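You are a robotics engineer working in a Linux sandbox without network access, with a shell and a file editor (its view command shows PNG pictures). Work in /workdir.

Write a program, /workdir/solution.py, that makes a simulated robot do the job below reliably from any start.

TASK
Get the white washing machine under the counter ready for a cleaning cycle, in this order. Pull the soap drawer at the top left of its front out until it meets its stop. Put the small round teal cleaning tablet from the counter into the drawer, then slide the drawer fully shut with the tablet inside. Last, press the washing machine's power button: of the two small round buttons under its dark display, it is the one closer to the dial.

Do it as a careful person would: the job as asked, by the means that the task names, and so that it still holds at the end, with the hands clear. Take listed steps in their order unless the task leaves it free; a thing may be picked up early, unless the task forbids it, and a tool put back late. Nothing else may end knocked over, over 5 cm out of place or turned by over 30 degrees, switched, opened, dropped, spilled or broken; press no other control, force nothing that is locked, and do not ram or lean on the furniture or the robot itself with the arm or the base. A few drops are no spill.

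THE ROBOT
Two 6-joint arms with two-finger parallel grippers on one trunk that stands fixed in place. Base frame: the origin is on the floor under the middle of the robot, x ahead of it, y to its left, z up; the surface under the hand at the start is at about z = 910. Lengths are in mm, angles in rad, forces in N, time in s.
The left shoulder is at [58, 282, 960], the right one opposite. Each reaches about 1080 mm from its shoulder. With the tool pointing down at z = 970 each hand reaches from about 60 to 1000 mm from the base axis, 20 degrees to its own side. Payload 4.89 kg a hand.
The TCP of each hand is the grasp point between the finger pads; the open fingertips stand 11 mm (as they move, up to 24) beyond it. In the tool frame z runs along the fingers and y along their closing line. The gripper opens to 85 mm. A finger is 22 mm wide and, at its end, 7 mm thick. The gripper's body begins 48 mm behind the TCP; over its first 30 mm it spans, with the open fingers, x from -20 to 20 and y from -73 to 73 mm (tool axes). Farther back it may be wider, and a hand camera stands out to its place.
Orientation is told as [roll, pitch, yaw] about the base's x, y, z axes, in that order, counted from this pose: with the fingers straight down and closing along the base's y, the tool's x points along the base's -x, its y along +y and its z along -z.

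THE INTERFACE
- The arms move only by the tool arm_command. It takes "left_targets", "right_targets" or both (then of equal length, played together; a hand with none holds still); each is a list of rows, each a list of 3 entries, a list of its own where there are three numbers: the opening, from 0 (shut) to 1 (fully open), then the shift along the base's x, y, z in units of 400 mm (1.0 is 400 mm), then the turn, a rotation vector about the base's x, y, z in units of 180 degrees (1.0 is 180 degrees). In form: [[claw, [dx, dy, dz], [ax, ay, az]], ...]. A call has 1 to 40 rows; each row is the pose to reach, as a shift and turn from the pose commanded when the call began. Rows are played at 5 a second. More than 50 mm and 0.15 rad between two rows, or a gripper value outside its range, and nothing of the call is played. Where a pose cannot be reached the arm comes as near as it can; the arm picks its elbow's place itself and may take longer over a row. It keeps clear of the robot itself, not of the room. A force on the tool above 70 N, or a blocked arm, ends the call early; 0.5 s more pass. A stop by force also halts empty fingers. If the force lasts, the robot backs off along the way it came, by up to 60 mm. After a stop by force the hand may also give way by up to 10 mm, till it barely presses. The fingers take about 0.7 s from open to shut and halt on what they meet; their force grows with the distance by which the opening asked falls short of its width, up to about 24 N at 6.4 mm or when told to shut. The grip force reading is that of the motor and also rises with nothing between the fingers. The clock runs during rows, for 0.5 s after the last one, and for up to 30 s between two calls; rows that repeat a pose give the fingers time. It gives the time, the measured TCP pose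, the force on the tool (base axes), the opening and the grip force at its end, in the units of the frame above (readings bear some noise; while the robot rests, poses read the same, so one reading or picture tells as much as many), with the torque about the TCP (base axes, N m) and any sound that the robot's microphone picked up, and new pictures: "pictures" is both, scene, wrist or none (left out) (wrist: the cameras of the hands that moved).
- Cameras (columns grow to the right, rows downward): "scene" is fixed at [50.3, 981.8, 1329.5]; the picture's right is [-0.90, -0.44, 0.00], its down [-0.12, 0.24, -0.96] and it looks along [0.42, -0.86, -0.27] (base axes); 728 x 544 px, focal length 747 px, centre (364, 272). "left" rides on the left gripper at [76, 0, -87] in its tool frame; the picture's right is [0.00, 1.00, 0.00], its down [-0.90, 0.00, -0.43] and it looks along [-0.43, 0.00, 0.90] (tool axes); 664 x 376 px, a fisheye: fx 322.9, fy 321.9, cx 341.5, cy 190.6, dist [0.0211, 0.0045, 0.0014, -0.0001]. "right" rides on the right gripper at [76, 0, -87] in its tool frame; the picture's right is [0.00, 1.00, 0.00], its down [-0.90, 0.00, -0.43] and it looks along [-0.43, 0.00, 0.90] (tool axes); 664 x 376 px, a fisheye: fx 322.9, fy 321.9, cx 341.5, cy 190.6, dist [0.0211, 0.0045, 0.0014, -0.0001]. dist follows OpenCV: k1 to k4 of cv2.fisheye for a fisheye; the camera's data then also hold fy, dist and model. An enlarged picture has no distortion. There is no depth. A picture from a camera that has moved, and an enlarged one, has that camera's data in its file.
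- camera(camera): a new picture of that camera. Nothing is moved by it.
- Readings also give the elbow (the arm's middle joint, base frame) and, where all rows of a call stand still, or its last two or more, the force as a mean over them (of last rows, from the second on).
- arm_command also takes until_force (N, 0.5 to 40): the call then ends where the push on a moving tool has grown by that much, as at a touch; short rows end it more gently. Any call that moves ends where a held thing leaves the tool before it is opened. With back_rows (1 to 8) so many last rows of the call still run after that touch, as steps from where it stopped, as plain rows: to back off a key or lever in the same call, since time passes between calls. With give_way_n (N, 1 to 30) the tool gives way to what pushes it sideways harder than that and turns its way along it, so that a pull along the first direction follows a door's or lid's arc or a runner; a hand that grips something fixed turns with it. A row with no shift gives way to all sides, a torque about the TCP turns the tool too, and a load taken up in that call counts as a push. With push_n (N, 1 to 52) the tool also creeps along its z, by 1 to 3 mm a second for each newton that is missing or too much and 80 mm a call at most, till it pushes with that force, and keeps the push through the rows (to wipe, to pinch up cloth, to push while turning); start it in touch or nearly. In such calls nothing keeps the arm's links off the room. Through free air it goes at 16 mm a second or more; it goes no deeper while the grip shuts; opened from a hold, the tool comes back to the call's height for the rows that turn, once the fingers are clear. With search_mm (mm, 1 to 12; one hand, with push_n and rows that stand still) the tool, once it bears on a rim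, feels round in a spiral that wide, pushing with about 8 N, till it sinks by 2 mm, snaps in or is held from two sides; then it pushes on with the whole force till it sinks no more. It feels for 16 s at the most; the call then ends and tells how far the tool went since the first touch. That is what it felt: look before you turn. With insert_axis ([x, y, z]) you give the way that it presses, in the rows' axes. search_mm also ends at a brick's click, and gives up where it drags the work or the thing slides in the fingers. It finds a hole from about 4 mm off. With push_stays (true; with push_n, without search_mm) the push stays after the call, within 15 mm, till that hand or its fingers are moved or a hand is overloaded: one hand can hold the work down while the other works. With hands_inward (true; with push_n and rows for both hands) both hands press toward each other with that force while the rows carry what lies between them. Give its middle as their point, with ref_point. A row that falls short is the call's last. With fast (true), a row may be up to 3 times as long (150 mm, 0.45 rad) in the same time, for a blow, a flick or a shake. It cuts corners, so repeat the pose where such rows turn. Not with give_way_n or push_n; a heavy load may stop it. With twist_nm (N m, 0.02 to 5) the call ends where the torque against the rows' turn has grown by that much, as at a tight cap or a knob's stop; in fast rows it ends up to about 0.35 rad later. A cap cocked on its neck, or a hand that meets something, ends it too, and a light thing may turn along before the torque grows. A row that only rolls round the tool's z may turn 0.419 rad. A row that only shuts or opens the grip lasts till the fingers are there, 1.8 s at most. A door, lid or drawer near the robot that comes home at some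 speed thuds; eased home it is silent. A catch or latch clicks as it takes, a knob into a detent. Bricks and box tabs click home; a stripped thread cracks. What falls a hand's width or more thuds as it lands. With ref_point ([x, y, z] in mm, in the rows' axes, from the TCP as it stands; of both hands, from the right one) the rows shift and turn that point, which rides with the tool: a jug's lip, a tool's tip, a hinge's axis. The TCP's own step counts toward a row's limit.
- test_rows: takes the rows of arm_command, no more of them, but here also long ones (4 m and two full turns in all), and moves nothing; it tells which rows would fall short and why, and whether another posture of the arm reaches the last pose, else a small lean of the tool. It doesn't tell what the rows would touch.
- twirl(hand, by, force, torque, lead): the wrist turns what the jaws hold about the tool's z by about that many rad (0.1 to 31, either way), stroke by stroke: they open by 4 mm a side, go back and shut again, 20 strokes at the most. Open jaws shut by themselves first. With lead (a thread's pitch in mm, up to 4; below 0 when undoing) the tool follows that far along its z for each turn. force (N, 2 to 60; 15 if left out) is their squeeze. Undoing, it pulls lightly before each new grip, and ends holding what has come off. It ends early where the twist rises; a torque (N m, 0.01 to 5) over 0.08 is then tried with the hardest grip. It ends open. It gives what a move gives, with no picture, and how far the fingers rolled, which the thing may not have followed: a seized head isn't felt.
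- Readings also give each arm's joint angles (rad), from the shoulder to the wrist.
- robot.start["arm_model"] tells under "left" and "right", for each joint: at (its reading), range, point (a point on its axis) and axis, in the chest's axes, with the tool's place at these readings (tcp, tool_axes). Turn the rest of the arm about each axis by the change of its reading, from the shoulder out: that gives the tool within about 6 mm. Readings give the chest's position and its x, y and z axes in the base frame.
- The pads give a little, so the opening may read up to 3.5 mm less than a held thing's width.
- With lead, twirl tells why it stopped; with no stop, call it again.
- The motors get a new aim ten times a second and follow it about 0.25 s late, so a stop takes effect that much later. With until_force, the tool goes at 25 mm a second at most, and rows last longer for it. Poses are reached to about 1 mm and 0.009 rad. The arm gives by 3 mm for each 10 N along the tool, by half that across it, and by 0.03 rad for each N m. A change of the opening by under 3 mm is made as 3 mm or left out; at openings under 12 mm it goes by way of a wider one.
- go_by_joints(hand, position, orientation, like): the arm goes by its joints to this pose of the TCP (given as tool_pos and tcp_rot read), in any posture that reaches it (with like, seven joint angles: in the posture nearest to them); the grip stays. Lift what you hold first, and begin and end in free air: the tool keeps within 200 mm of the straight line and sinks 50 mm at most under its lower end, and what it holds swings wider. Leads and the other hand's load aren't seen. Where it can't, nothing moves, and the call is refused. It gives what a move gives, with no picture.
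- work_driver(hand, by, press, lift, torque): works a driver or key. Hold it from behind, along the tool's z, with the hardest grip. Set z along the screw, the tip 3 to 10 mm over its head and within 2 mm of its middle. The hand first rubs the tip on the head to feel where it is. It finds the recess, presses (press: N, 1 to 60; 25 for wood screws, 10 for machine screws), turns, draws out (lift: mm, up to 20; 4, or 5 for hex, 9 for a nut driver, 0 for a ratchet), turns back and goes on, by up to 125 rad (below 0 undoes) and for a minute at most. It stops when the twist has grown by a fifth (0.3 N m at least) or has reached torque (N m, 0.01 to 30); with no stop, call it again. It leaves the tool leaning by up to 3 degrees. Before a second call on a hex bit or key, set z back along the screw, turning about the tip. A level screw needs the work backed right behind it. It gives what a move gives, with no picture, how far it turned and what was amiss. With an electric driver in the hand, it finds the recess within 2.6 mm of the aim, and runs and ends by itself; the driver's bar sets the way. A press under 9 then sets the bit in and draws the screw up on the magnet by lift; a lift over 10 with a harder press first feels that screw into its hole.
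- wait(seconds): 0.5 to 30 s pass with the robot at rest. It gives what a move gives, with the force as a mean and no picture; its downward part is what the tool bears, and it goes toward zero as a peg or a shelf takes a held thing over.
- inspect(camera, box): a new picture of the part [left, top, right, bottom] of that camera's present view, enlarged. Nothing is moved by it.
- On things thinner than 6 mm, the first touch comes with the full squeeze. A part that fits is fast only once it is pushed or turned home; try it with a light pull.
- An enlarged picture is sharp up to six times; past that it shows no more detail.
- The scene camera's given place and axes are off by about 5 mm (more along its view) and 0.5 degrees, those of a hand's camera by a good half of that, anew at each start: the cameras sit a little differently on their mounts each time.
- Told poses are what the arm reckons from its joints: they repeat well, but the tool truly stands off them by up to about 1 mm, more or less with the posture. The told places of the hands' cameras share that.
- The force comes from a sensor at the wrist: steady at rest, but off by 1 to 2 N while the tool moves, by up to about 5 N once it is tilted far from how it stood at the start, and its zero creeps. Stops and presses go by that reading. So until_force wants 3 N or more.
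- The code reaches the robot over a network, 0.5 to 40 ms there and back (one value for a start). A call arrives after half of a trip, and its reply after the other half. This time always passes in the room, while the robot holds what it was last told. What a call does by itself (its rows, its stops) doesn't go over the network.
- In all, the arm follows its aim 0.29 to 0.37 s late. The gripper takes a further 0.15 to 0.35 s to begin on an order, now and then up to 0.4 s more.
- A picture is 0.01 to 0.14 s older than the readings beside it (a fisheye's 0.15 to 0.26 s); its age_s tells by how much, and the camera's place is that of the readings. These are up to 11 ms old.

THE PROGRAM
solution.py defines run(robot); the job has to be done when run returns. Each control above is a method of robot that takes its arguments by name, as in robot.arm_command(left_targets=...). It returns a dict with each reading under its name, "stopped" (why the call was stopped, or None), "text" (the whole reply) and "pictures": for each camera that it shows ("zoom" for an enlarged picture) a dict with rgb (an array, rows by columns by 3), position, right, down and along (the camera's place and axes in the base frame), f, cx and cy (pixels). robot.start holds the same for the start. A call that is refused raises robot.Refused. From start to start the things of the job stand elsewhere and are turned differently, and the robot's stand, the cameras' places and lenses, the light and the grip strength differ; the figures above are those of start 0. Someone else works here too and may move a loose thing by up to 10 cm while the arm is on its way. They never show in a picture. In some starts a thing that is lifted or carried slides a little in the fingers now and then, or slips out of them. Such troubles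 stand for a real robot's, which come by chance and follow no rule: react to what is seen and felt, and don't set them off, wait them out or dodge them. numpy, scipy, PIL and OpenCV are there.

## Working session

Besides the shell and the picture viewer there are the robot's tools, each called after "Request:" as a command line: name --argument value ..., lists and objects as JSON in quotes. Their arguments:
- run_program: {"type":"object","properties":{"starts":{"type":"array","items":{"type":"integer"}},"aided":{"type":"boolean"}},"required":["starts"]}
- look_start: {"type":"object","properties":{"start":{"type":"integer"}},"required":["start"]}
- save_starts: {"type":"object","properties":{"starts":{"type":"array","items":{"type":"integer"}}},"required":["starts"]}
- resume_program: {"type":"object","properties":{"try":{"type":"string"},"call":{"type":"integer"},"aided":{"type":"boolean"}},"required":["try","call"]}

Start 0 reads:
clock: 0.0
left_tool_pos: [383.6, 281.5, 964.3]
left_tcp_rot: [-0.002, 0.0, 0.0]
left_force: [0.0, 0.0, 0.0]
left_moment: [0.0, 0.0, 0.0]
left_opening: 85.2
left_grasp_force: 0.2
left_joint angles: [0.012, -0.321, 0.0, 2.304, 1.983, 1.569, 0.012]
left_elbow: [-74.0, 415.0, 1363.0]
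right_tool_pos: [620.9, -425.2, 1142.2]
right_tcp_rot: [0.0, -0.002, 0.0]
right_force: [0.0, 0.0, 0.0]
right_moment: [0.0, 0.0, 0.0]
right_opening: 85.2
right_grasp_force: 0.0
right_joint angles: [-0.251, 0.124, 0.0, 1.442, 1.566, 1.569, -0.251]
right_elbow: [111.9, -426.0, 1382.0]
chest position: [-0.1, -0.1, 960.1]
chest axes: [[1.0, 0.0, 0.0], [0.0, 1.0, 0.0], [0.0, 0.0, 1.0]]
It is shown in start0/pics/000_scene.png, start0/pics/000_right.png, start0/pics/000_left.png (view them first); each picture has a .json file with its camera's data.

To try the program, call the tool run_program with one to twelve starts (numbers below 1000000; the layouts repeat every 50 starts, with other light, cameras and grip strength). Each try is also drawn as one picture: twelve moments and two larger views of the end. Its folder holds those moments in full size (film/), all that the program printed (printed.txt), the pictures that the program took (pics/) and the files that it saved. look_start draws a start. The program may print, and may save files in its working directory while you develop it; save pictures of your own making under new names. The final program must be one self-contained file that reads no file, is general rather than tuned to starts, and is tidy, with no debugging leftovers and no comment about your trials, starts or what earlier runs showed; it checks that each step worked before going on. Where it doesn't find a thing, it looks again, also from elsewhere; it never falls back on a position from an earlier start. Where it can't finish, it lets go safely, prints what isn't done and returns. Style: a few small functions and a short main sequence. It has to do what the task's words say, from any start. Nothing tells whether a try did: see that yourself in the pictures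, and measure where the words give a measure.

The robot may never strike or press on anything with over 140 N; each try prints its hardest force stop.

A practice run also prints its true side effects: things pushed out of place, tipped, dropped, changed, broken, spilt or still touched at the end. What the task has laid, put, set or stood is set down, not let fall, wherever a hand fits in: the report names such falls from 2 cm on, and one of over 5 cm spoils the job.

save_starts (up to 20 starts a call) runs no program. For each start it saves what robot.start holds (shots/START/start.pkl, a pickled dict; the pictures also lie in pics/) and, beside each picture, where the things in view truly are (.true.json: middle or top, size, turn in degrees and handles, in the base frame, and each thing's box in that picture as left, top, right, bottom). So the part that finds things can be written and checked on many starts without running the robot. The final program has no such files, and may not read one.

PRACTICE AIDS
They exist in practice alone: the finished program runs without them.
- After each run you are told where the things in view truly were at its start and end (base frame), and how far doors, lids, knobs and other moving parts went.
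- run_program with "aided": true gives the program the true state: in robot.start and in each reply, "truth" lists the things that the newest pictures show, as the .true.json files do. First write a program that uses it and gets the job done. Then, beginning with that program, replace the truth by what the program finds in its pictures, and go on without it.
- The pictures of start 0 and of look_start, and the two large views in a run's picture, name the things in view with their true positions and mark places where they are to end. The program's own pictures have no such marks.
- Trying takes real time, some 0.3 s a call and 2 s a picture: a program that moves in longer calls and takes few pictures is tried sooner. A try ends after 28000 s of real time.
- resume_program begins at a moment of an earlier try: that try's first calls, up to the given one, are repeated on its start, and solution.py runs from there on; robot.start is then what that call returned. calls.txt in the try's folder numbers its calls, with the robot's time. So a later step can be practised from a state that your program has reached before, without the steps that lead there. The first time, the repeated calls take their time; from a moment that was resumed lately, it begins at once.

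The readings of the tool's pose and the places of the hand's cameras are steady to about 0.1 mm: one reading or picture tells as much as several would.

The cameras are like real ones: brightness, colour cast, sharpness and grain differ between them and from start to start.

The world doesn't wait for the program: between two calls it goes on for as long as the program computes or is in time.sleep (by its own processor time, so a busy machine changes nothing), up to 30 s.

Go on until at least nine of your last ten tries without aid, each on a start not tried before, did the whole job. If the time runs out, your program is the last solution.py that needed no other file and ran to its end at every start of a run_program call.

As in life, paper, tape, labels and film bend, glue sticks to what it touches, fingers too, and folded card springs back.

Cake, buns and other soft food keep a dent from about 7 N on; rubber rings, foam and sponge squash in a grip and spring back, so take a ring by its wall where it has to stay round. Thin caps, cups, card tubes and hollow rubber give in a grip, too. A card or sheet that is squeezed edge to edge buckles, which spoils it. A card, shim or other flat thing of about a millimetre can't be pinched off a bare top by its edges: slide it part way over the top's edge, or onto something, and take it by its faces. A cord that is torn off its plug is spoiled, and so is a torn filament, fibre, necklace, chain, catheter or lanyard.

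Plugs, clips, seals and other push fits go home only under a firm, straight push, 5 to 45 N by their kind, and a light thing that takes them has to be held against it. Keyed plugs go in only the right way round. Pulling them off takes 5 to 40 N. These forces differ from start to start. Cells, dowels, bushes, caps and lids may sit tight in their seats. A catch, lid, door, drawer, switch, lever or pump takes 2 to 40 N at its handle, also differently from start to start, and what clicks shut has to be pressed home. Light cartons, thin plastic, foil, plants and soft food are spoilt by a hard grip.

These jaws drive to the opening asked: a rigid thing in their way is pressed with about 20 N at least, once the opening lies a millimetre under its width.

```bash
cd /workdir; ls -laR . | head -50; cat start0/pics/*.json; nproc; free -g; python3 -c "import sys, numpy, scipy, cv2, PIL; print(sys.version, numpy.__version__, scipy.__version__, cv2.__version__, PIL.__version__)"
```

```text
.:
total 16
drwxr-xr-x  4 agent agent 4096 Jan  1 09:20 .
drwxr-xr-x 22 root  root  4096 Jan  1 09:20 ..
drwxr-xr-x  2 agent agent 4096 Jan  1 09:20 pics
drwxr-xr-x  3 agent agent 4096 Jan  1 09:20 start0

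./pics:
total 8
drwxr-xr-x 2 agent agent 4096 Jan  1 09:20 .
drwxr-xr-x 4 agent agent 4096 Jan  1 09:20 ..

./start0:
total 12
drwxr-xr-x 3 agent agent 4096 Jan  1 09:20 .
drwxr-xr-x 4 agent agent 4096 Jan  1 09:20 ..
drwxr-xr-x 2 agent agent 4096 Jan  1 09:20 pics

./start0/pics:
total 1232
drwxr-xr-x 2 agent agent   4096 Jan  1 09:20 .
drwxr-xr-x 3 agent agent   4096 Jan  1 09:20 ..
-rw-r--r-- 1 agent agent    269 Jan  1  1970 000_left.json
-rw-r--r-- 1 agent agent 359698 Jan  1  1970 000_left.png
-rw-r--r-- 1 agent agent    268 Jan  1  1970 000_right.json
-rw-r--r-- 1 agent agent 282801 Jan  1  1970 000_right.png
-rw-r--r-- 1 agent agent    196 Jan  1  1970 000_scene.json
-rw-r--r-- 1 agent agent 591196 Jan  1  1970 000_scene.png
{"position": [307.5, 281.5, 1050.3], "right": [-0.0002, 1.0, -0.0026], "down": [0.9029, 0.0013, 0.4299], "along": [0.4299, -0.0023, -0.9029], "f": 322.9, "cx": 341.5, "cy": 190.6, "fy": 321.9, "dist": [0.0211, 0.0045, 0.0014, -0.0001], "model": "fisheye", "age_s": 0.2}{"position": [544.1, -425.0, 1228.7], "right": [-0.0009, 1.0, 0.0005], "down": [0.902, 0.0006, 0.4318], "along": [0.4318, 0.0009, -0.902], "f": 322.9, "cx": 341.5, "cy": 190.6, "fy": 321.9, "dist": [0.0211, 0.0045, 0.0014, -0.0001], "model": "fisheye", "age_s": 0.198}{"position": [50.3, 981.8, 1329.5], "right": [-0.8979, -0.4402, 0.0], "down": [-0.1192, 0.2431, -0.9627], "along": [0.4238, -0.8644, -0.2707], "f": 747.3, "cx": 364.0, "cy": 272.0, "age_s": 0.054}2
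               total        used        free      shared  buff/cache   available
Mem:               3           0           3           0           0           3
Swap:              0           0           0
3.13.15 (main, Aug  5 2026, 12:25:43) [GCC 15.3.0] 2.3.5 1.16.1 4.12.0 12.3.0
```

View /workdir/start0/pics/000_scene.png

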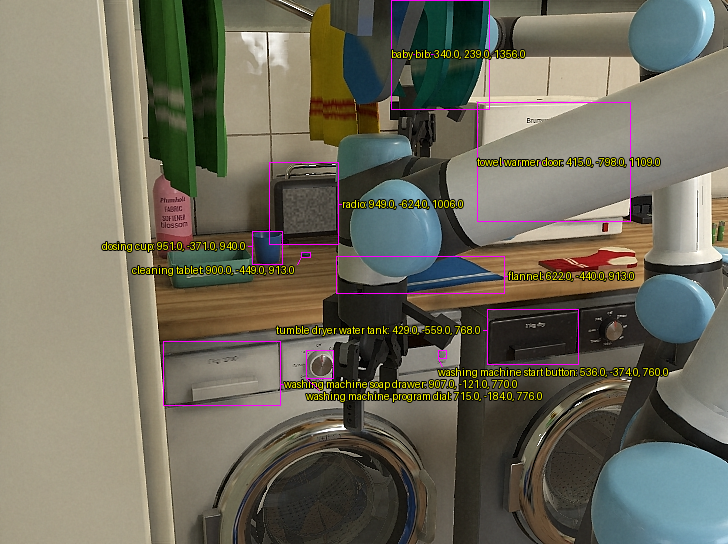

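View /workdir/start0/pics/000_left.png

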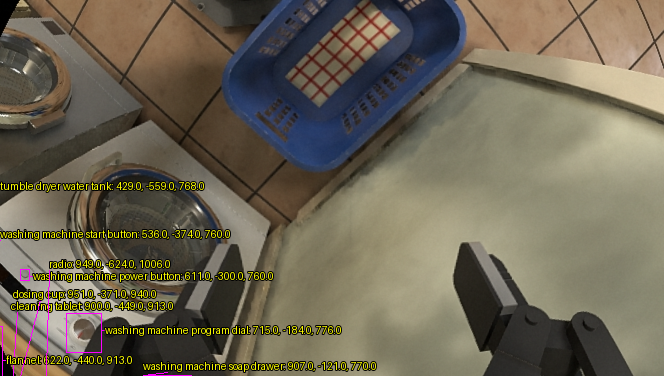

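View /workdir/start0/pics/000_right.png

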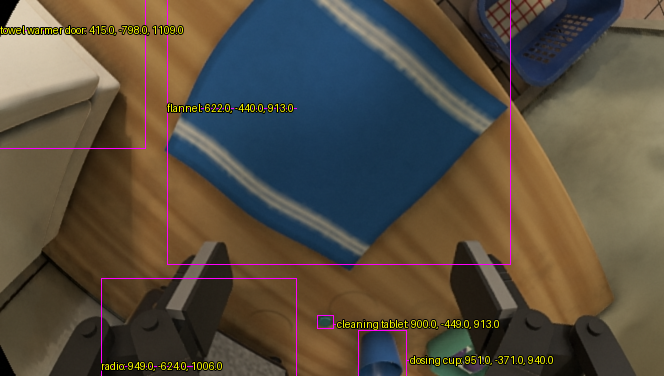

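Request:
save_starts --starts '[0,1,2,3,4,5,6,7,8,9,10,11,12,13,14,15,16,17,18,19]'

```text
shots/0: start.pkl, pics/000_scene.true.json, pics/000_right.true.json, pics/000_left.true.json
shots/1: start.pkl, pics/000_scene.true.json, pics/000_right.true.json, pics/000_left.true.json
shots/2: start.pkl, pics/000_scene.true.json, pics/000_right.true.json, pics/000_left.true.json
shots/3: start.pkl, pics/000_scene.true.json, pics/000_right.true.json, pics/000_left.true.json
shots/4: start.pkl, pics/000_scene.true.json, pics/000_right.true.json, pics/000_left.true.json
shots/5: start.pkl, pics/000_scene.true.json, pics/000_right.true.json, pics/000_left.true.json
shots/6: start.pkl, pics/000_scene.true.json, pics/000_right.true.json, pics/000_left.true.json
shots/7: start.pkl, pics/000_scene.true.json, pics/000_right.true.json, pics/000_left.true.json
shots/8: start.pkl, pics/000_scene.true.json, pics/000_right.true.json, pics/000_left.true.json
shots/9: start.pkl, pics/000_scene.true.json, pics/000_right.true.json, pics/000_left.true.json
shots/10: start.pkl, pics/000_scene.true.json, pics/000_right.true.json, pics/000_left.true.json
shots/11: start.pkl, pics/000_scene.true.json, pics/000_right.true.json, pics/000_left.true.json
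shots/12: start.pkl, pics/000_scene.true.json, pics/000_right.true.json, pics/000_left.true.json
shots/13: start.pkl, pics/000_scene.true.json, pics/000_right.true.json, pics/000_left.true.json
shots/14: start.pkl, pics/000_scene.true.json, pics/000_right.true.json, pics/000_left.true.json
shots/15: start.pkl, pics/000_scene.true.json, pics/000_right.true.json, pics/000_left.true.json
shots/16: start.pkl, pics/000_scene.true.json, pics/000_right.true.json, pics/000_left.true.json
shots/17: start.pkl, pics/000_scene.true.json, pics/000_right.true.json, pics/000_left.true.json
shots/18: start.pkl, pics/000_scene.true.json, pics/000_right.true.json, pics/000_left.true.json
shots/19: start.pkl, pics/000_scene.true.json, pics/000_right.true.json, pics/000_left.true.json
```

```bash
cd /workdir; ls -R shots/0; for c in scene left right; do echo $c; cat shots/0/pics/000_$c.true.json; echo; done; python3 -c "
import pickle
s=pickle.load(open('shots/0/start.pkl','rb'))
for k,v in s.items():
    if k=='pictures':
        for c,p in v.items(): print(c,{a:(b if a!='rgb' else b.shape) for a,b in p.items()})
    else: print(k,':',v)
"
```

```text
shots/0:
pics
start.pkl

shots/0/pics:
000_left.json
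000_left.png
000_left.true.json
000_right.json
000_right.png
000_right.true.json
000_scene.json
000_scene.png
000_scene.true.json
scene
{"time_s": 0.0, "things": [{"name": "washing machine soap drawer", "centre": [907.0, -121.0, 770.0], "handles": [[836.0, -44.0, 751.0]], "moves": "slides", "axis": [-0.71, 0.71, 0.0], "now": 0.0, "shut_open": [0.0, 200.0], "box": [163, 341, 280, 405]}, {"name": "cleaning tablet", "centre": [900.0, -449.0, 913.0], "size": [22.0, 22.0, 7.0], "yaw": -172.0, "tilt": 0, "foot_top_z": [910.0, 917.0], "box": [301, 252, 310, 257]}, {"name": "washing machine power button", "centre": [611.0, -300.0, 760.0], "handles": [[610.0, -298.0, 760.0]], "moves": "slides", "axis": [0.71, -0.71, 0.0], "now": -0.0, "shut_open": [0.0, 2.0]}, {"name": "flannel", "centre": [622.0, -440.0, 913.0], "corners": [[644.0, -621.0, 913.0], [803.0, -415.0, 913.0], [598.0, -251.0, 913.0], [438.0, -457.0, 913.0]], "top_z": 914.0, "own_corners": [[598.0, -251.0, 913.0], [438.0, -457.0, 913.0], [644.0, -621.0, 913.0], [803.0, -415.0, 913.0]], "lies_open": 1.0, "box": [336, 256, 504, 293]}, {"name": "dosing cup", "centre": [951.0, -371.0, 940.0], "size": [64.0, 61.0, 60.0], "yaw": -135.0, "tilt": 0, "foot_top_z": [910.0, 970.0], "box": [252, 231, 282, 264]}, {"name": "washing machine start button", "centre": [536.0, -374.0, 760.0], "handles": [[535.0, -373.0, 760.0]], "moves": "slides", "axis": [0.71, -0.71, 0.0], "now": -0.0, "shut_open": [0.0, 2.0], "box": [438, 350, 446, 358]}, {"name": "baby bib", "centre": [340.0, 239.0, 1356.0], "corners": [[390.0, 167.0, 1395.0], [413.0, 192.0, 1364.0], [293.0, 308.0, 1398.0], [267.0, 289.0, 1383.0]], "top_z": 1416.0, "own_corners": [[279.0, 278.0, 1318.0], [376.0, 185.0, 1310.0], [410.0, 195.0, 1343.0], [299.0, 303.0, 1333.0]], "lies_open":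 0.25, "box": [391, 0, 489, 109]}, {"name": "radio", "centre": [949.0, -624.0, 1006.0], "size": [260.0, 86.0, 192.0], "yaw": -135.0, "tilt": 0, "foot_top_z": [910.0, 1102.0], "handles": [[949.0, -624.0, 1094.0]], "box": [269, 162, 338, 244]}, {"name": "towel warmer door", "centre": [415.0, -798.0, 1109.0], "handles": [[253.0, -882.0, 1110.0]], "moves": "turns", "axis": [0.0, 0.0, -1.0], "pivot": [552.0, -640.0, 1080.0], "now": 0.0, "shut_open": [0.0, 110.0], "box": [477, 102, 630, 221]}, {"name": "tumble dryer water tank", "centre": [429.0, -559.0, 768.0], "handles": [[362.0, -489.0, 751.0]], "moves": "slides", "axis": [-0.71, 0.71, 0.0], "now": 0.0, "shut_open": [0.0, 200.0], "box": [487, 309, 578, 364]}, {"name": "washing machine program dial", "centre": [715.0, -184.0, 776.0], "handles": [[713.0, -183.0, 776.0]], "moves": "turns", "axis": [0.71, -0.71, 0.0], "pivot": [722.0, -192.0, 776.0], "now": 0.0, "shut_open": [0.0, 315.0], "box": [306, 350, 333, 378]}]}
left
{"time_s": 0.0, "things": [{"name": "washing machine soap drawer", "centre": [907.0, -121.0, 770.0], "handles": [[836.0, -44.0, 751.0]], "moves": "slides", "axis": [-0.71, 0.71, 0.0], "now": 0.0, "shut_open": [0.0, 200.0], "box": [143, 375, 191, 429]}, {"name": "cleaning tablet", "centre": [900.0, -449.0, 913.0], "size": [22.0, 22.0, 7.0], "yaw": -172.0, "tilt": 0, "foot_top_z": [910.0, 917.0], "box": [11, 399, 23, 410]}, {"name": "washing machine power button", "centre": [611.0, -300.0, 760.0], "handles": [[610.0, -298.0, 760.0]], "moves": "slides", "axis": [0.71, -0.71, 0.0], "now": -0.0, "shut_open": [0.0, 2.0], "box": [20, 269, 29, 280]}, {"name": "flannel", "centre": [622.0, -440.0, 913.0], "corners": [[644.0, -621.0, 913.0], [803.0, -415.0, 913.0], [598.0, -251.0, 913.0], [438.0, -457.0, 913.0]], "top_z":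 914.0, "own_corners": [[598.0, -251.0, 913.0], [438.0, -457.0, 913.0], [644.0, -621.0, 913.0], [803.0, -415.0, 913.0]], "lies_open": 1.0, "box": [-23, 326, 2, 386]}, {"name": "dosing cup", "centre": [951.0, -371.0, 940.0], "size": [64.0, 61.0, 60.0], "yaw": -135.0, "tilt": 0, "foot_top_z": [910.0, 970.0], "box": [13, 403, 68, 462]}, {"name": "washing machine start button", "centre": [536.0, -374.0, 760.0], "handles": [[535.0, -373.0, 760.0]], "moves": "slides", "axis": [0.71, -0.71, 0.0], "now": -0.0, "shut_open": [0.0, 2.0], "box": [-16, 232, -7, 242]}, {"name": "baby bib", "centre": [340.0, 239.0, 1356.0], "corners": [[390.0, 167.0, 1395.0], [413.0, 192.0, 1364.0], [293.0, 308.0, 1398.0], [267.0, 289.0, 1383.0]], "top_z": 1416.0, "own_corners": [[279.0, 278.0, 1318.0], [376.0, 185.0, 1310.0], [410.0, 195.0, 1343.0], [299.0, 303.0, 1333.0]], "lies_open": 0.25}, {"name": "radio", "centre": [949.0, -624.0, 1006.0], "size": [260.0, 86.0, 192.0], "yaw": -135.0, "tilt": 0, "foot_top_z": [910.0, 1102.0], "handles": [[949.0, -624.0, 1094.0]], "box": [0, 402, 45, 460]}, {"name": "towel warmer door", "centre": [415.0, -798.0, 1109.0], "handles": [[253.0, -882.0, 1110.0]], "moves": "turns", "axis": [0.0, 0.0, -1.0], "pivot": [552.0, -640.0, 1080.0], "now": 0.0, "shut_open": [0.0, 110.0]}, {"name": "tumble dryer water tank", "centre": [429.0, -559.0, 768.0], "handles": [[362.0, -489.0, 751.0]], "moves": "slides", "axis": [-0.71, 0.71, 0.0], "now": 0.0, "shut_open": [0.0, 200.0], "box": [-38, 179, -30, 198]}, {"name": "washing machine program dial", "centre": [715.0, -184.0, 776.0], "handles": [[713.0, -183.0, 776.0]], "moves": "turns", "axis": [0.71, -0.71, 0.0], "pivot": [722.0, -192.0, 776.0], "now": 0.0, "shut_open": [0.0, 315.0], "box": [66, 313, 101, 352]}]}
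right
{"time_s": 0.0, "things": [{"name": "washing machine soap drawer", "centre": [907.0, -121.0, 770.0], "handles": [[836.0, -44.0, 751.0]], "moves": "slides", "axis": [-0.71, 0.71, 0.0], "now": 0.0, "shut_open": [0.0, 200.0]}, {"name": "cleaning tablet", "centre": [900.0, -449.0, 913.0], "size": [22.0, 22.0, 7.0], "yaw": -172.0, "tilt": 0, "foot_top_z": [910.0, 917.0], "box": [317, 315, 333, 328]}, {"name": "washing machine power button", "centre": [611.0, -300.0, 760.0], "handles": [[610.0, -298.0, 760.0]], "moves": "slides", "axis": [0.71, -0.71, 0.0], "now": -0.0, "shut_open": [0.0, 2.0]}, {"name": "flannel", "centre": [622.0, -440.0, 913.0], "corners": [[644.0, -621.0, 913.0], [803.0, -415.0, 913.0], [598.0, -251.0, 913.0], [438.0, -457.0, 913.0]], "top_z": 914.0, "own_corners": [[598.0, -251.0, 913.0], [438.0, -457.0, 913.0], [644.0, -621.0, 913.0], [803.0, -415.0, 913.0]], "lies_open": 1.0, "box": [167, -51, 510, 264]}, {"name": "dosing cup", "centre": [951.0, -371.0, 940.0], "size": [64.0, 61.0, 60.0], "yaw": -135.0, "tilt": 0, "foot_top_z": [910.0, 970.0], "box": [358, 330, 406, 385]}, {"name": "washing machine start button", "centre": [536.0, -374.0, 760.0], "handles": [[535.0, -373.0, 760.0]], "moves": "slides", "axis": [0.71, -0.71, 0.0], "now": -0.0, "shut_open": [0.0, 2.0]}, {"name": "baby bib", "centre": [340.0, 239.0, 1356.0], "corners": [[390.0, 167.0, 1395.0], [413.0, 192.0, 1364.0], [293.0, 308.0, 1398.0], [267.0, 289.0, 1383.0]], "top_z": 1416.0, "own_corners": [[279.0, 278.0, 1318.0], [376.0, 185.0, 1310.0], [410.0, 195.0, 1343.0], [299.0, 303.0, 1333.0]], "lies_open": 0.25}, {"name": "radio", "centre": [949.0, -624.0, 1006.0], "size": [260.0, 86.0, 192.0], "yaw": -135.0, "tilt": 0, "foot_top_z": [910.0, 1102.0], "handles": [[949.0, -624.0, 1094.0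]], "box": [101, 278, 296, 455]}, {"name": "towel warmer door", "centre": [415.0, -798.0, 1109.0], "handles": [[253.0, -882.0, 1110.0]], "moves": "turns", "axis": [0.0, 0.0, -1.0], "pivot": [552.0, -640.0, 1080.0], "now": 0.0, "shut_open": [0.0, 110.0], "box": [-37, -90, 145, 148]}, {"name": "tumble dryer water tank", "centre": [429.0, -559.0, 768.0], "handles": [[362.0, -489.0, 751.0]], "moves": "slides", "axis": [-0.71, 0.71, 0.0], "now": 0.0, "shut_open": [0.0, 200.0]}, {"name": "washing machine program dial", "centre": [715.0, -184.0, 776.0], "handles": [[713.0, -183.0, 776.0]], "moves": "turns", "axis": [0.71, -0.71, 0.0], "pivot": [722.0, -192.0, 776.0], "now": 0.0, "shut_open": [0.0, 315.0]}]}
stopped : None
text : clock: 0.0
left_tool_pos: [383.6, 281.5, 964.3]
left_tcp_rot: [-0.002, 0.0, 0.0]
left_force: [0.0, 0.0, 0.0]
left_moment: [0.0, 0.0, 0.0]
left_opening: 85.2
left_grasp_force: 0.2
left_joint angles: [0.012, -0.321, 0.0, 2.304, 1.983, 1.569, 0.012]
left_elbow: [-74.0, 415.0, 1363.0]
right_tool_pos: [620.9, -425.2, 1142.2]
right_tcp_rot: [0.0, -0.002, 0.0]
right_force: [0.0, 0.0, 0.0]
right_moment: [0.0, 0.0, 0.0]
right_opening: 85.2
right_grasp_force: 0.0
right_joint angles: [-0.251, 0.124, 0.0, 1.442, 1.566, 1.569, -0.251]
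right_elbow: [111.9, -426.0, 1382.0]
chest position: [-0.1, -0.1, 960.1]
chest axes: [[1.0, 0.0, 0.0], [0.0, 1.0, 0.0], [0.0, 0.0, 1.0]]
clock : 0.0
left_tool_pos : [383.6, 281.5, 964.3]
left_tcp_rot : [-0.002, 0.0, 0.0]
left_force : [0.0, 0.0, 0.0]
left_moment : [0.0, 0.0, 0.0]
left_opening : 85.2
left_grasp_force : 0.2
left_joint angles : [0.012, -0.321, 0.0, 2.304, 1.983, 1.569, 0.012]
left_elbow : [-74.0, 415.0, 1363.0]
right_tool_pos : [620.9, -425.2, 1142.2]
right_tcp_rot : [0.0, -0.002, 0.0]
right_force : [0.0, 0.0, 0.0]
right_moment : [0.0, 0.0, 0.0]
right_opening : 85.2
right_grasp_force : 0.0
right_joint angles : [-0.251, 0.124, 0.0, 1.442, 1.566, 1.569, -0.251]
right_elbow : [111.9, -426.0, 1382.0]
chest position : [-0.1, -0.1, 960.1]
chest axes : [[1.0, 0.0, 0.0], [0.0, 1.0, 0.0], [0.0, 0.0, 1.0]]
scene {'position': array([  50.3,  981.8, 1329.5]), 'right': array([-0.8979, -0.4402,  0.    ]), 'down': array([-0.1192,  0.2431, -0.9627]), 'along': array([ 0.4238, -0.8644, -0.2707]), 'f': 747.3, 'cx': 364.0, 'cy': 272.0, 'age_s': 0.054, 'rgb': (544, 728, 3)}
right {'position': array([ 544.1, -425. , 1228.7]), 'right': array([-9.e-04,  1.e+00,  5.e-04]), 'down': array([9.020e-01, 6.000e-04, 4.318e-01]), 'along': array([ 4.318e-01,  9.000e-04, -9.020e-01]), 'f': 322.9, 'cx': 341.5, 'cy': 190.6, 'fy': 321.9, 'dist': array([ 0.0211,  0.0045,  0.0014, -0.0001]), 'model': 'fisheye', 'age_s': 0.198, 'rgb': (376, 664, 3)}
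left {'position': array([ 307.5,  281.5, 1050.3]), 'right': array([-2.0e-04,  1.0e+00, -2.6e-03]), 'down': array([0.9029, 0.0013, 0.4299]), 'along': array([ 0.4299, -0.0023, -0.9029]), 'f': 322.9, 'cx': 341.5, 'cy': 190.6, 'fy': 321.9, 'dist': array([ 0.0211,  0.0045,  0.0014, -0.0001]), 'model': 'fisheye', 'age_s': 0.2, 'rgb': (376, 664, 3)}
arm_model : {'left': {'at': [0.01187, -0.32062, 0.0, 2.30314, 1.982, 1.56888, 0.01169], 'range': [[-2.96706, 2.96706], [-1.65806, 1.95477], [0.0, 0.0], [0.03491, 2.86234], [-1.15192, 4.76475], [-2.96706, 2.96706], [-3.05433, 3.05433]], 'point': [[60.0, 420.0, 0.0], [58.4, 282.0, 0.0], [58.4, 282.0, 0.0], [-74.0, 414.6, 403.3], [285.2, 410.3, 246.5], [283.7, 283.3, 246.5], [383.6, 281.9, 146.5]], 'axis': [[0.0, 0.0, -1.0], [0.0119, 0.9999, 0.0], [0.0, 0.0, 0.0], [0.0119, 0.9999, 0.0], [-0.0119, -0.9999, 0.0], [0.9999, -0.0119, -0.0005], [0.0005, 0.002, 1.0]], 'slides': [False, False, False, False, False, False, False], 'tcp': [383.6, 281.6, 4.4], 'tool_axes': [[-1.0, 0.0002, 0.0005], [0.0002, 1.0, -0.002], [-0.0005, -0.002, -1.0]]}, 'right': {'at': [-0.25098, 0.12339, 0.0, 1.44164, 1.56626, 1.56975, -0.25133], 'range': [[-2.96706, 2.96706], [-1.65806, 1.95477], [0.0, 0.0], [0.03491, 2.86234], [-1.15192, 4.76475], [-2.96706, 2.96706], [-3.05433, 3.05433]], 'point': [[60.0, -420.0, 0.0], [94.3, -286.3, 0.0], [94.3, -286.3, 0.0], [112.4, -426.2, 421.8], [492.1, -523.6, 424.0], [523.7, -400.5, 424.0], [620.7, -425.3, 324.2]], 'axis': [[0.0, 0.0, 1.0], [0.2483, 0.9687, 0.0], [0.0, 0.0, 0.0], [0.2483, 0.9687, 0.0], [-0.2483, -0.9687, 0.0], [-0.9687, 0.2483, -0.0012], [0.0015, 0.0008, -1.0]], 'slides': [False, False, False, False, False, False, False], 'tcp': [620.9, -425.2, 182.1], 'tool_axes': [[-1.0, -0.0003, -0.0015], [-0.0003, 1.0, 0.0008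], [0.0015, 0.0008, -1.0]]}}
```

```bash
cd /workdir; mkdir -p dev; cat > dev/table.py <<'E'
import pickle,json,numpy as np,sys,os
for s in sorted(int(x) for x in os.listdir('shots')):
    st=pickle.load(open(f'shots/{s}/start.pkl','rb'))
    T={}
    for c in('scene','left','right'):
        for t in json.load(open(f'shots/{s}/pics/000_{c}.true.json'))['things']: T[t['name']]=t
    d=T.get('washing machine soap drawer');tb=T.get('cleaning tablet');pb=T.get('washing machine power button');di=T.get('washing machine program dial');sb=T.get('washing machine start button')
    n=np.array(d['axis']);n/=np.linalg.norm(n);u=np.array([-n[1],n[0],0]);h=np.array(d['handles'][0])
    loc=lambda p:np.round([(np.array(p)-h)@u,(np.array(p)-h)@n,p[2]]).astype(int).tolist()
    print(s,'ang',round(np.degrees(np.arctan2(n[1],n[0]))),'h',h.tolist(),d['shut_open'],'c',loc(d['centre']),'tab',tb and tb['centre'],tb and loc(tb['centre']),tb and tb['size'],'pb',pb and loc(pb['handles'][0]),'dial',di and loc(di['handles'][0]),'sb',sb and loc(sb['handles'][0]))
    print('     L',st['left_tool_pos'],st['left_tcp_rot'],'R',st['right_tool_pos'],st['right_tcp_rot'],'cam',st['pictures']['scene']['position'],st['pictures']['scene']['along'],st['pictures']['scene']['f'],st['chest position'])
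    print('     ',[ (k,loc(v['centre'])) for k,v in T.items() if 'washing' not in k and 'tablet' not in k])
E
python3 dev/table.py
```

```text
0 ang 135 h [836.0, -44.0, 751.0] [0.0, 200.0] c [4, -105, 770] tab [900.0, -449.0, 913.0] [241, -332, 913] [22.0, 22.0, 7.0] pb [339, -20, 760] dial [185, -11, 776] sb [445, -20, 760]
     L [383.6, 281.5, 964.3] [-0.002, 0.0, 0.0] R [620.9, -425.2, 1142.2] [0.0, -0.002, 0.0] cam [  50.3  981.8 1329.5] [ 0.4238 -0.8644 -0.2707] 747.3 [-0.1, -0.1, 960.1]
      [('flannel', [431, -129, 913]), ('dosing cup', [150, -313, 940]), ('baby bib', [151, 551, 1356]), ('radio', [330, -490, 1006]), ('towel warmer door', [831, -235, 1109]), ('tumble dryer water tank', [652, -76, 768])]
1 ang 135 h [836.0, -44.0, 751.0] [0.0, 200.0] c [4, -105, 770] tab [738.0, -291.0, 913.0] [244, -105, 913] [22.0, 22.0, 7.0] pb [339, -20, 760] dial None sb [445, -20, 760]
     L [383.4, 282.1, 964.4] [0.0, 0.0, 0.0] R [504.4, -361.9, 1197.2] [0.0, 0.0, 0.0] cam [ -76.  -715.6 1185.6] [ 0.6745  0.6988 -0.2383] 747.3 [-0.0, -0.1, 960.1]
      [('flannel', [431, -129, 913]), ('baby bib', [151, 552, 1356]), ('duster', [151, 260, 1317]), ('dosing cup', [150, -140, 940])]
2 ang 135 h [836.0, -44.0, 751.0] [0.0, 200.0] c [4, -105, 770] tab [765.0, -179.0, 913.0] [146, -45, 913] [22.0, 22.0, 7.0] pb [339, -20, 760] dial None sb [445, -20, 760]
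     L [383.8, 282.4, 964.8] [0.0, -0.002, 0.001] R [568.7, -428.1, 1130.8] [0.0, 0.0, 0.0] cam [-152.  -638.6 1206.3] [ 0.8528  0.4617 -0.2441] 747.3 [0.1, -0.1, 960.0]
      [('flannel', [431, -129, 913]), ('radio volume knob', [382, -438, 966]), ('towel warmer door', [831, -235, 1109]), ('tumble dryer water tank', [651, -76, 768]), ('wool sock', [834, -70, 913]), ('radio', [330, -489, 1006])]
3 ang 135 h [836.0, -44.0, 751.0] [0.0, 200.0] c [4, -105, 770] tab [854.0, -168.0, 913.0] [75, -100, 913] [22.0, 22.0, 7.0] pb [339, -20, 760] dial [185, -11, 776] sb [445, -20, 760]
     L [383.5, 281.8, 964.4] [0.0, 0.0, 0.0] R [591.9, -411.1, 1109.9] [0.0, 0.0, 0.0] cam [ -11.6 1031.7 1398.7] [ 0.4385 -0.8447 -0.307 ] 747.3 [0.0, -0.0, 960.1]
      [('flannel', [431, -129, 913]), ('wash-house light switch', [-155, 812, 1151]), ('baby bib', [151, 551, 1356]), ('tumble dryer water tank', [652, -76, 768]), ('towel warmer door', [831, -235, 1109]), ('radio', [330, -490, 1006]), ('wool sock', [834, -70, 913])]
4 ang 135 h [907.0, -44.0, 751.0] [0.0, 200.0] c [4, -105, 770] tab [756.0, -264.0, 913.0] [262, -49, 913] [22.0, 22.0, 7.0] pb None dial None sb [445, -20, 760]
     L [383.1, 59.7, 1283.2] [0.0, 0.0, 0.0] R [542.2, -372.2, 1142.3] [0.0, 0.0, 0.0] cam [   5.9 -663.3 1242.9] [ 0.675   0.6893 -0.263 ] 664.4 [-0.1, -0.1, 960.0]
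      [('baby bib', [151, 552, 1356]), ('duster', [151, 260, 1317]), ('flannel', [431, -129, 913]), ('wool sock', [834, -70, 913]), ('hand towel', [-90, 456, 1368]), ('tumble dryer water tank', [651, -76, 768]), ('towel warmer door', [832, -235, 1109]), ('dosing cup', [151, -153, 940])]
5 ang 135 h [907.0, -44.0, 751.0] [0.0, 200.0] c [4, -105, 770] tab [797.0, -226.0, 913.0] [206, -51, 913] [22.0, 22.0, 7.0] pb [340, -19, 760] dial [185, -11, 776] sb [445, -20, 760]
     L [381.9, 69.0, 1283.1] [0.0, 0.0, 0.0] R [617.4, -408.4, 1120.4] [0.0, 0.0, 0.0] cam [ 344.3  727.2 1182.7] [ 0.3389 -0.9102 -0.2379] 747.3 [0.1, 0.0, 960.0]
      [('baby bib', [151, 552, 1356]), ('flannel', [431, -129, 913]), ('duster', [151, 260, 1317]), ('dosing cup', [150, -137, 940]), ('hand towel', [-90, 456, 1368]), ('tumble dryer water tank', [652, -76, 768]), ('towel warmer door', [832, -235, 1109]), ('radio tuning knob', [429, -438, 966]), ('radio volume knob', [382, -438, 966]), ('wool sock', [834, -70, 913])]
6 ang 135 h [836.0, -44.0, 751.0] [0.0, 200.0] c [4, -105, 770] tab [797.0, -505.0, 913.0] [354, -298, 913] [22.0, 22.0, 7.0] pb [339, -20, 760] dial None sb [445, -20, 760]
     L [383.3, 282.1, 963.9] [-0.002, 0.004, 0.002] R [550.4, -418.1, 1154.5] [0.002, 0.002, -0.002] cam [-117.2 -707.3 1131.6] [ 0.8649  0.4738 -0.1659] 747.3 [-0.1, 0.1, 960.1]
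      [('flannel', [431, -129, 913]), ('towel warmer door', [831, -235, 1109]), ('tumble dryer water tank', [651, -76, 768]), ('radio volume knob', [382, -438, 966]), ('wool sock', [834, -70, 913])]
7 ang 135 h [836.0, -44.0, 751.0] [0.0, 200.0] c [4, -105, 770] tab [884.0, -151.0, 913.0] [42, -110, 913] [22.0, 22.0, 7.0] pb [339, -20, 760] dial [185, -11, 776] sb [445, -20, 760]
     L [383.2, 281.9, 964.3] [0.0, 0.0, 0.0] R [496.1, -260.8, 1142.6] [0.002, 0.002, 0.0] cam [-109.3 -651.8 1291.6] [ 0.6807  0.6522 -0.3336] 747.3 [0.1, 0.1, 960.2]
      [('flannel', [431, -129, 913]), ('duster', [151, 260, 1317]), ('baby bib', [151, 552, 1356])]
8 ang 135 h [836.0, -44.0, 751.0] [0.0, 200.0] c [4, -105, 770] tab [820.0, -474.0, 913.0] [315, -293, 913] [22.0, 22.0, 7.0] pb [339, -20, 760] dial None sb [445, -20, 760]
     L [377.1, 94.1, 1282.8] [0.002, 0.0, 0.002] R [563.1, -461.9, 1179.6] [0.0, 0.0, 0.0] cam [ 212.   571.9 1309.5] [ 0.4381 -0.8222 -0.3633] 663.2 [-0.0, -0.1, 960.1]
      [('baby bib', [151, 552, 1356]), ('duster', [151, 260, 1317]), ('flannel', [431, -129, 913]), ('hand towel', [-90, 456, 1368]), ('wool sock', [834, -70, 913]), ('towel warmer door', [831, -235, 1109]), ('radio tuning knob', [429, -438, 966]), ('radio volume knob', [382, -438, 966]), ('tumble dryer water tank', [651, -76, 768])]
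9 ang 135 h [836.0, -44.0, 751.0] [0.0, 200.0] c [4, -105, 770] tab [769.0, -198.0, 913.0] [156, -62, 913] [22.0, 22.0, 7.0] pb [339, -20, 760] dial [185, -11, 776] sb [445, -20, 760]
     L [382.9, 282.6, 964.2] [0.002, 0.002, 0.001] R [532.5, -313.5, 1155.9] [0.002, -0.002, 0.0] cam [-399.4 -656.  1618. ] [ 0.6759  0.4809 -0.5585] 747.3 [-0.1, -0.1, 960.1]
      [('flannel', [431, -129, 913]), ('duster', [151, 260, 1317]), ('baby bib', [151, 552, 1356])]
10 ang 135 h [836.0, -44.0, 751.0] [0.0, 200.0] c [4, -105, 770] tab [696.0, -170.0, 913.0] [188, 10, 913] [22.0, 22.0, 7.0] pb [339, -20, 760] dial None sb [445, -20, 760]
     L [383.6, 282.0, 964.4] [0.0, -0.002, 0.0] R [611.6, -448.1, 1136.7] [0.0, 0.0, -0.002] cam [ -81.3 -726.1 1156.5] [ 0.7571  0.6225 -0.1984] 747.3 [-0.1, -0.0, 960.0]
      [('flannel', [431, -129, 913]), ('dosing cup', [184, -228, 940]), ('radio volume knob', [382, -438, 966]), ('towel warmer door', [831, -235, 1109]), ('radio', [330, -490, 1006]), ('laundry pod', [79, -100, 924]), ('tumble dryer water tank', [652, -76, 768])]
11 ang 135 h [907.0, -44.0, 751.0] [0.0, 200.0] c [4, -105, 770] tab [1068.0, -295.0, 913.0] [64, -291, 913] [22.0, 22.0, 7.0] pb [340, -19, 760] dial None sb None
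     L [383.3, 58.8, 1245.7] [0.0, 0.0, 0.0] R [488.7, -273.6, 1237.6] [0.0, 0.001, 0.0] cam [ -21.9 -604.2 1278. ] [ 0.7565  0.5766 -0.3086] 716.8 [0.0, -0.1, 959.9]
      [('baby bib', [151, 552, 1356]), ('duster', [151, 260, 1317]), ('hand towel', [-90, 456, 1368]), ('flannel', [431, -129, 913])]
12 ang 135 h [836.0, -44.0, 751.0] [0.0, 200.0] c [4, -105, 770] tab [833.0, -488.0, 913.0] [316, -312, 913] [22.0, 22.0, 7.0] pb [339, -20, 760] dial None sb [445, -20, 760]
     L [383.2, 282.1, 963.9] [0.0, -0.002, 0.0] R [616.5, -520.8, 1124.5] [0.0, 0.0, 0.002] cam [  -4.3  -20.7 1507.3] [ 0.6922 -0.1753 -0.7001] 309.9 [-0.1, 0.0, 960.0]
      [('flannel', [431, -129, 913]), ('radio tuning knob', [429, -438, 966]), ('radio volume knob', [382, -438, 966]), ('towel warmer door', [831, -235, 1109]), ('radio', [330, -490, 1006]), ('tumble dryer water tank', [652, -76, 768]), ('baby bib', [151, 551, 1356]), ('wool sock', [834, -70, 913]), ('dosing cup', [150, -335, 940])]
13 ang 135 h [836.0, -44.0, 751.0] [0.0, 200.0] c [4, -105, 770] tab [689.0, -204.0, 913.0] [217, -9, 913] [22.0, 22.0, 7.0] pb [339, -20, 760] dial None sb [445, -20, 760]
     L [377.1, 92.5, 1282.9] [0.0, 0.0, 0.0] R [488.6, -273.9, 1194.7] [0.0, 0.0, 0.0] cam [   5.4  944.4 1295. ] [ 0.4625 -0.8557 -0.2319] 747.3 [-0.0, -0.1, 960.0]
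      [('baby bib', [151, 551, 1356]), ('duster', [151, 260, 1317]), ('hand towel', [-90, 456, 1368]), ('flannel', [431, -129, 913]), ('wool sock', [33, 706, 1393])]
14 ang 135 h [907.0, -44.0, 751.0] [0.0, 200.0] c [4, -105, 770] tab [1003.0, -191.0, 913.0] [36, -172, 913] [22.0, 22.0, 7.0] pb [340, -19, 760] dial None sb [445, -20, 760]
     L [382.6, 64.1, 1282.8] [0.0, 0.0, 0.0] R [590.5, -372.6, 1184.7] [0.0, 0.0, 0.002] cam [ 457.   412.2 1679.8] [ 0.2599 -0.5925 -0.7625] 652.6 [0.1, -0.2, 960.2]
      [('baby bib', [151, 552, 1356]), ('duster', [151, 260, 1317]), ('flannel', [431, -129, 913]), ('hand towel', [-90, 456, 1368]), ('towel warmer door', [832, -235, 1109])]
15 ang 135 h [836.0, -44.0, 751.0] [0.0, 200.0] c [4, -105, 770] tab [728.0, -207.0, 913.0] [192, -39, 913] [22.0, 22.0, 7.0] pb [339, -20, 760] dial None sb [445, -20, 760]
     L [382.9, 282.8, 964.5] [0.002, 0.0, 0.005] R [572.2, -439.2, 1170.4] [0.0, 0.0, -0.002] cam [-118.7 -658.7 1242.7] [ 0.8297  0.4819 -0.2817] 747.3 [0.1, -0.1, 959.9]
      [('flannel', [431, -129, 913]), ('towel warmer door', [831, -235, 1109]), ('dosing cup', [150, -161, 940]), ('radio volume knob', [382, -438, 966]), ('tumble dryer water tank', [651, -76, 768])]
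16 ang 135 h [836.0, -44.0, 751.0] [0.0, 200.0] c [4, -105, 770] tab None None None pb [339, -20, 760] dial [185, -11, 776] sb [445, -20, 760]
     L [378.8, 82.5, 1283.1] [0.0, 0.0, 0.0] R [556.5, -357.8, 1125.3] [0.0, -0.002, 0.0] cam [-106.1 -620.2 1150.3] [ 0.8152  0.5425 -0.2029] 747.3 [-0.0, 0.0, 960.0]
      [('duster', [151, 260, 1317]), ('baby bib', [151, 551, 1356]), ('flannel', [431, -129, 913]), ('hand towel', [-90, 456, 1368]), ('dosing cup', [190, -228, 940]), ('laundry pod', [83, -156, 924]), ('tumble dryer water tank', [651, -76, 768]), ('capsule tub', [49, -128, 935]), ('radio tuning knob', [429, -438, 966]), ('radio volume knob', [382, -438, 966])]
17 ang 135 h [942.0, -79.0, 751.0] [0.0, 200.0] c [4, -105, 770] tab [867.0, -226.0, 913.0] [157, -51, 913] [22.0, 22.0, 7.0] pb [340, -21, 760] dial None sb None
     L [371.9, 109.9, 1245.7] [0.0, 0.0, 0.0] R [474.3, -299.2, 1212.5] [0.0, 0.002, -0.002] cam [  -6.   895.1 1522.8] [ 0.5124 -0.7738 -0.3724] 747.3 [0.1, 0.2, 960.0]
      [('baby bib', [151, 550, 1356]), ('duster', [151, 260, 1317]), ('wool sock', [33, 706, 1393]), ('hand towel', [-90, 456, 1368]), ('flannel', [431, -129, 913])]
18 ang 135 h [836.0, -44.0, 751.0] [0.0, 200.0] c [4, -105, 770] tab [824.0, -382.0, 913.0] [247, -231, 913] [22.0, 22.0, 7.0] pb [339, -20, 760] dial [185, -11, 776] sb [445, -20, 760]
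     L [383.7, 282.0, 964.7] [0.0, -0.002, 0.0] R [486.4, -363.2, 1117.5] [-0.002, -0.001, 0.003] cam [  56.4  991.3 1312.3] [ 0.418  -0.8703 -0.2606] 747.3 [0.0, -0.1, 960.0]
      [('flannel', [431, -129, 913]), ('tumble dryer water tank', [651, -76, 768]), ('baby bib', [151, 552, 1356]), ('wool sock', [834, -70, 913]), ('towel warmer door', [831, -235, 1109]), ('duster', [151, 260, 1317])]
19 ang 135 h [836.0, -44.0, 751.0] [0.0, 200.0] c [4, -105, 770] tab [752.0, -279.0, 913.0] [226, -107, 913] [22.0, 22.0, 7.0] pb [339, -20, 760] dial [185, -11, 776] sb [445, -20, 760]
     L [378.4, 85.7, 1283.2] [0.0, 0.0, 0.0] R [547.1, -294.8, 1178.6] [0.002, -0.002, 0.0] cam [-336.6 -785.4 1416.9] [ 0.7691  0.5304 -0.3567] 747.3 [0.1, 0.1, 960.1]
      [('baby bib', [151, 552, 1356]), ('duster', [151, 260, 1317]), ('flannel', [431, -129, 913]), ('hand towel', [-90, 456, 1368]), ('dosing cup', [150, -164, 940]), ('laundry pod', [45, -92, 924])]
```

```bash
cd /workdir; cat > dev/mont.py <<'E'
import sys,cv2,numpy as np
def mont(files,out,cols=3,w=None,labels=None):
    ims=[cv2.imread(f) if isinstance(f,str) else f for f in files]
    if w: ims=[cv2.resize(i,(w,int(i.shape[0]*w/i.shape[1])),interpolation=cv2.INTER_AREA) for i in ims]
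    H=max(i.shape[0] for i in ims);W=max(i.shape[1] for i in ims)
    rows=(len(ims)+cols-1)//cols
    M=np.zeros((rows*H,cols*W,3),np.uint8)
    for k,i in enumerate(ims):
        i=i.copy()
        lab=labels[k] if labels else (files[k][-32:] if isinstance(files[k],str) else str(k))
        cv2.putText(i,str(lab),(4,14),0,0.45,(0,255,255),1)
        M[k//cols*H:k//cols*H+i.shape[0],k%cols*W:k%cols*W+i.shape[1]]=i
    cv2.imwrite(out,M)
if __name__=='__main__':
    mont(sys.argv[4:],sys.argv[1],int(sys.argv[2]),int(sys.argv[3]) or None)
E
python3 dev/mont.py dev/m1.png 3 660 $(for s in 0 1 2 3 4 5 6 7 8; do echo shots/$s/pics/000_scene.png; done)
python3 dev/mont.py dev/m2.png 3 660 $(for s in 9 10 11 12 13 14 15 16 17; do echo shots/$s/pics/000_scene.png; done)
```

```text
(no output)
```

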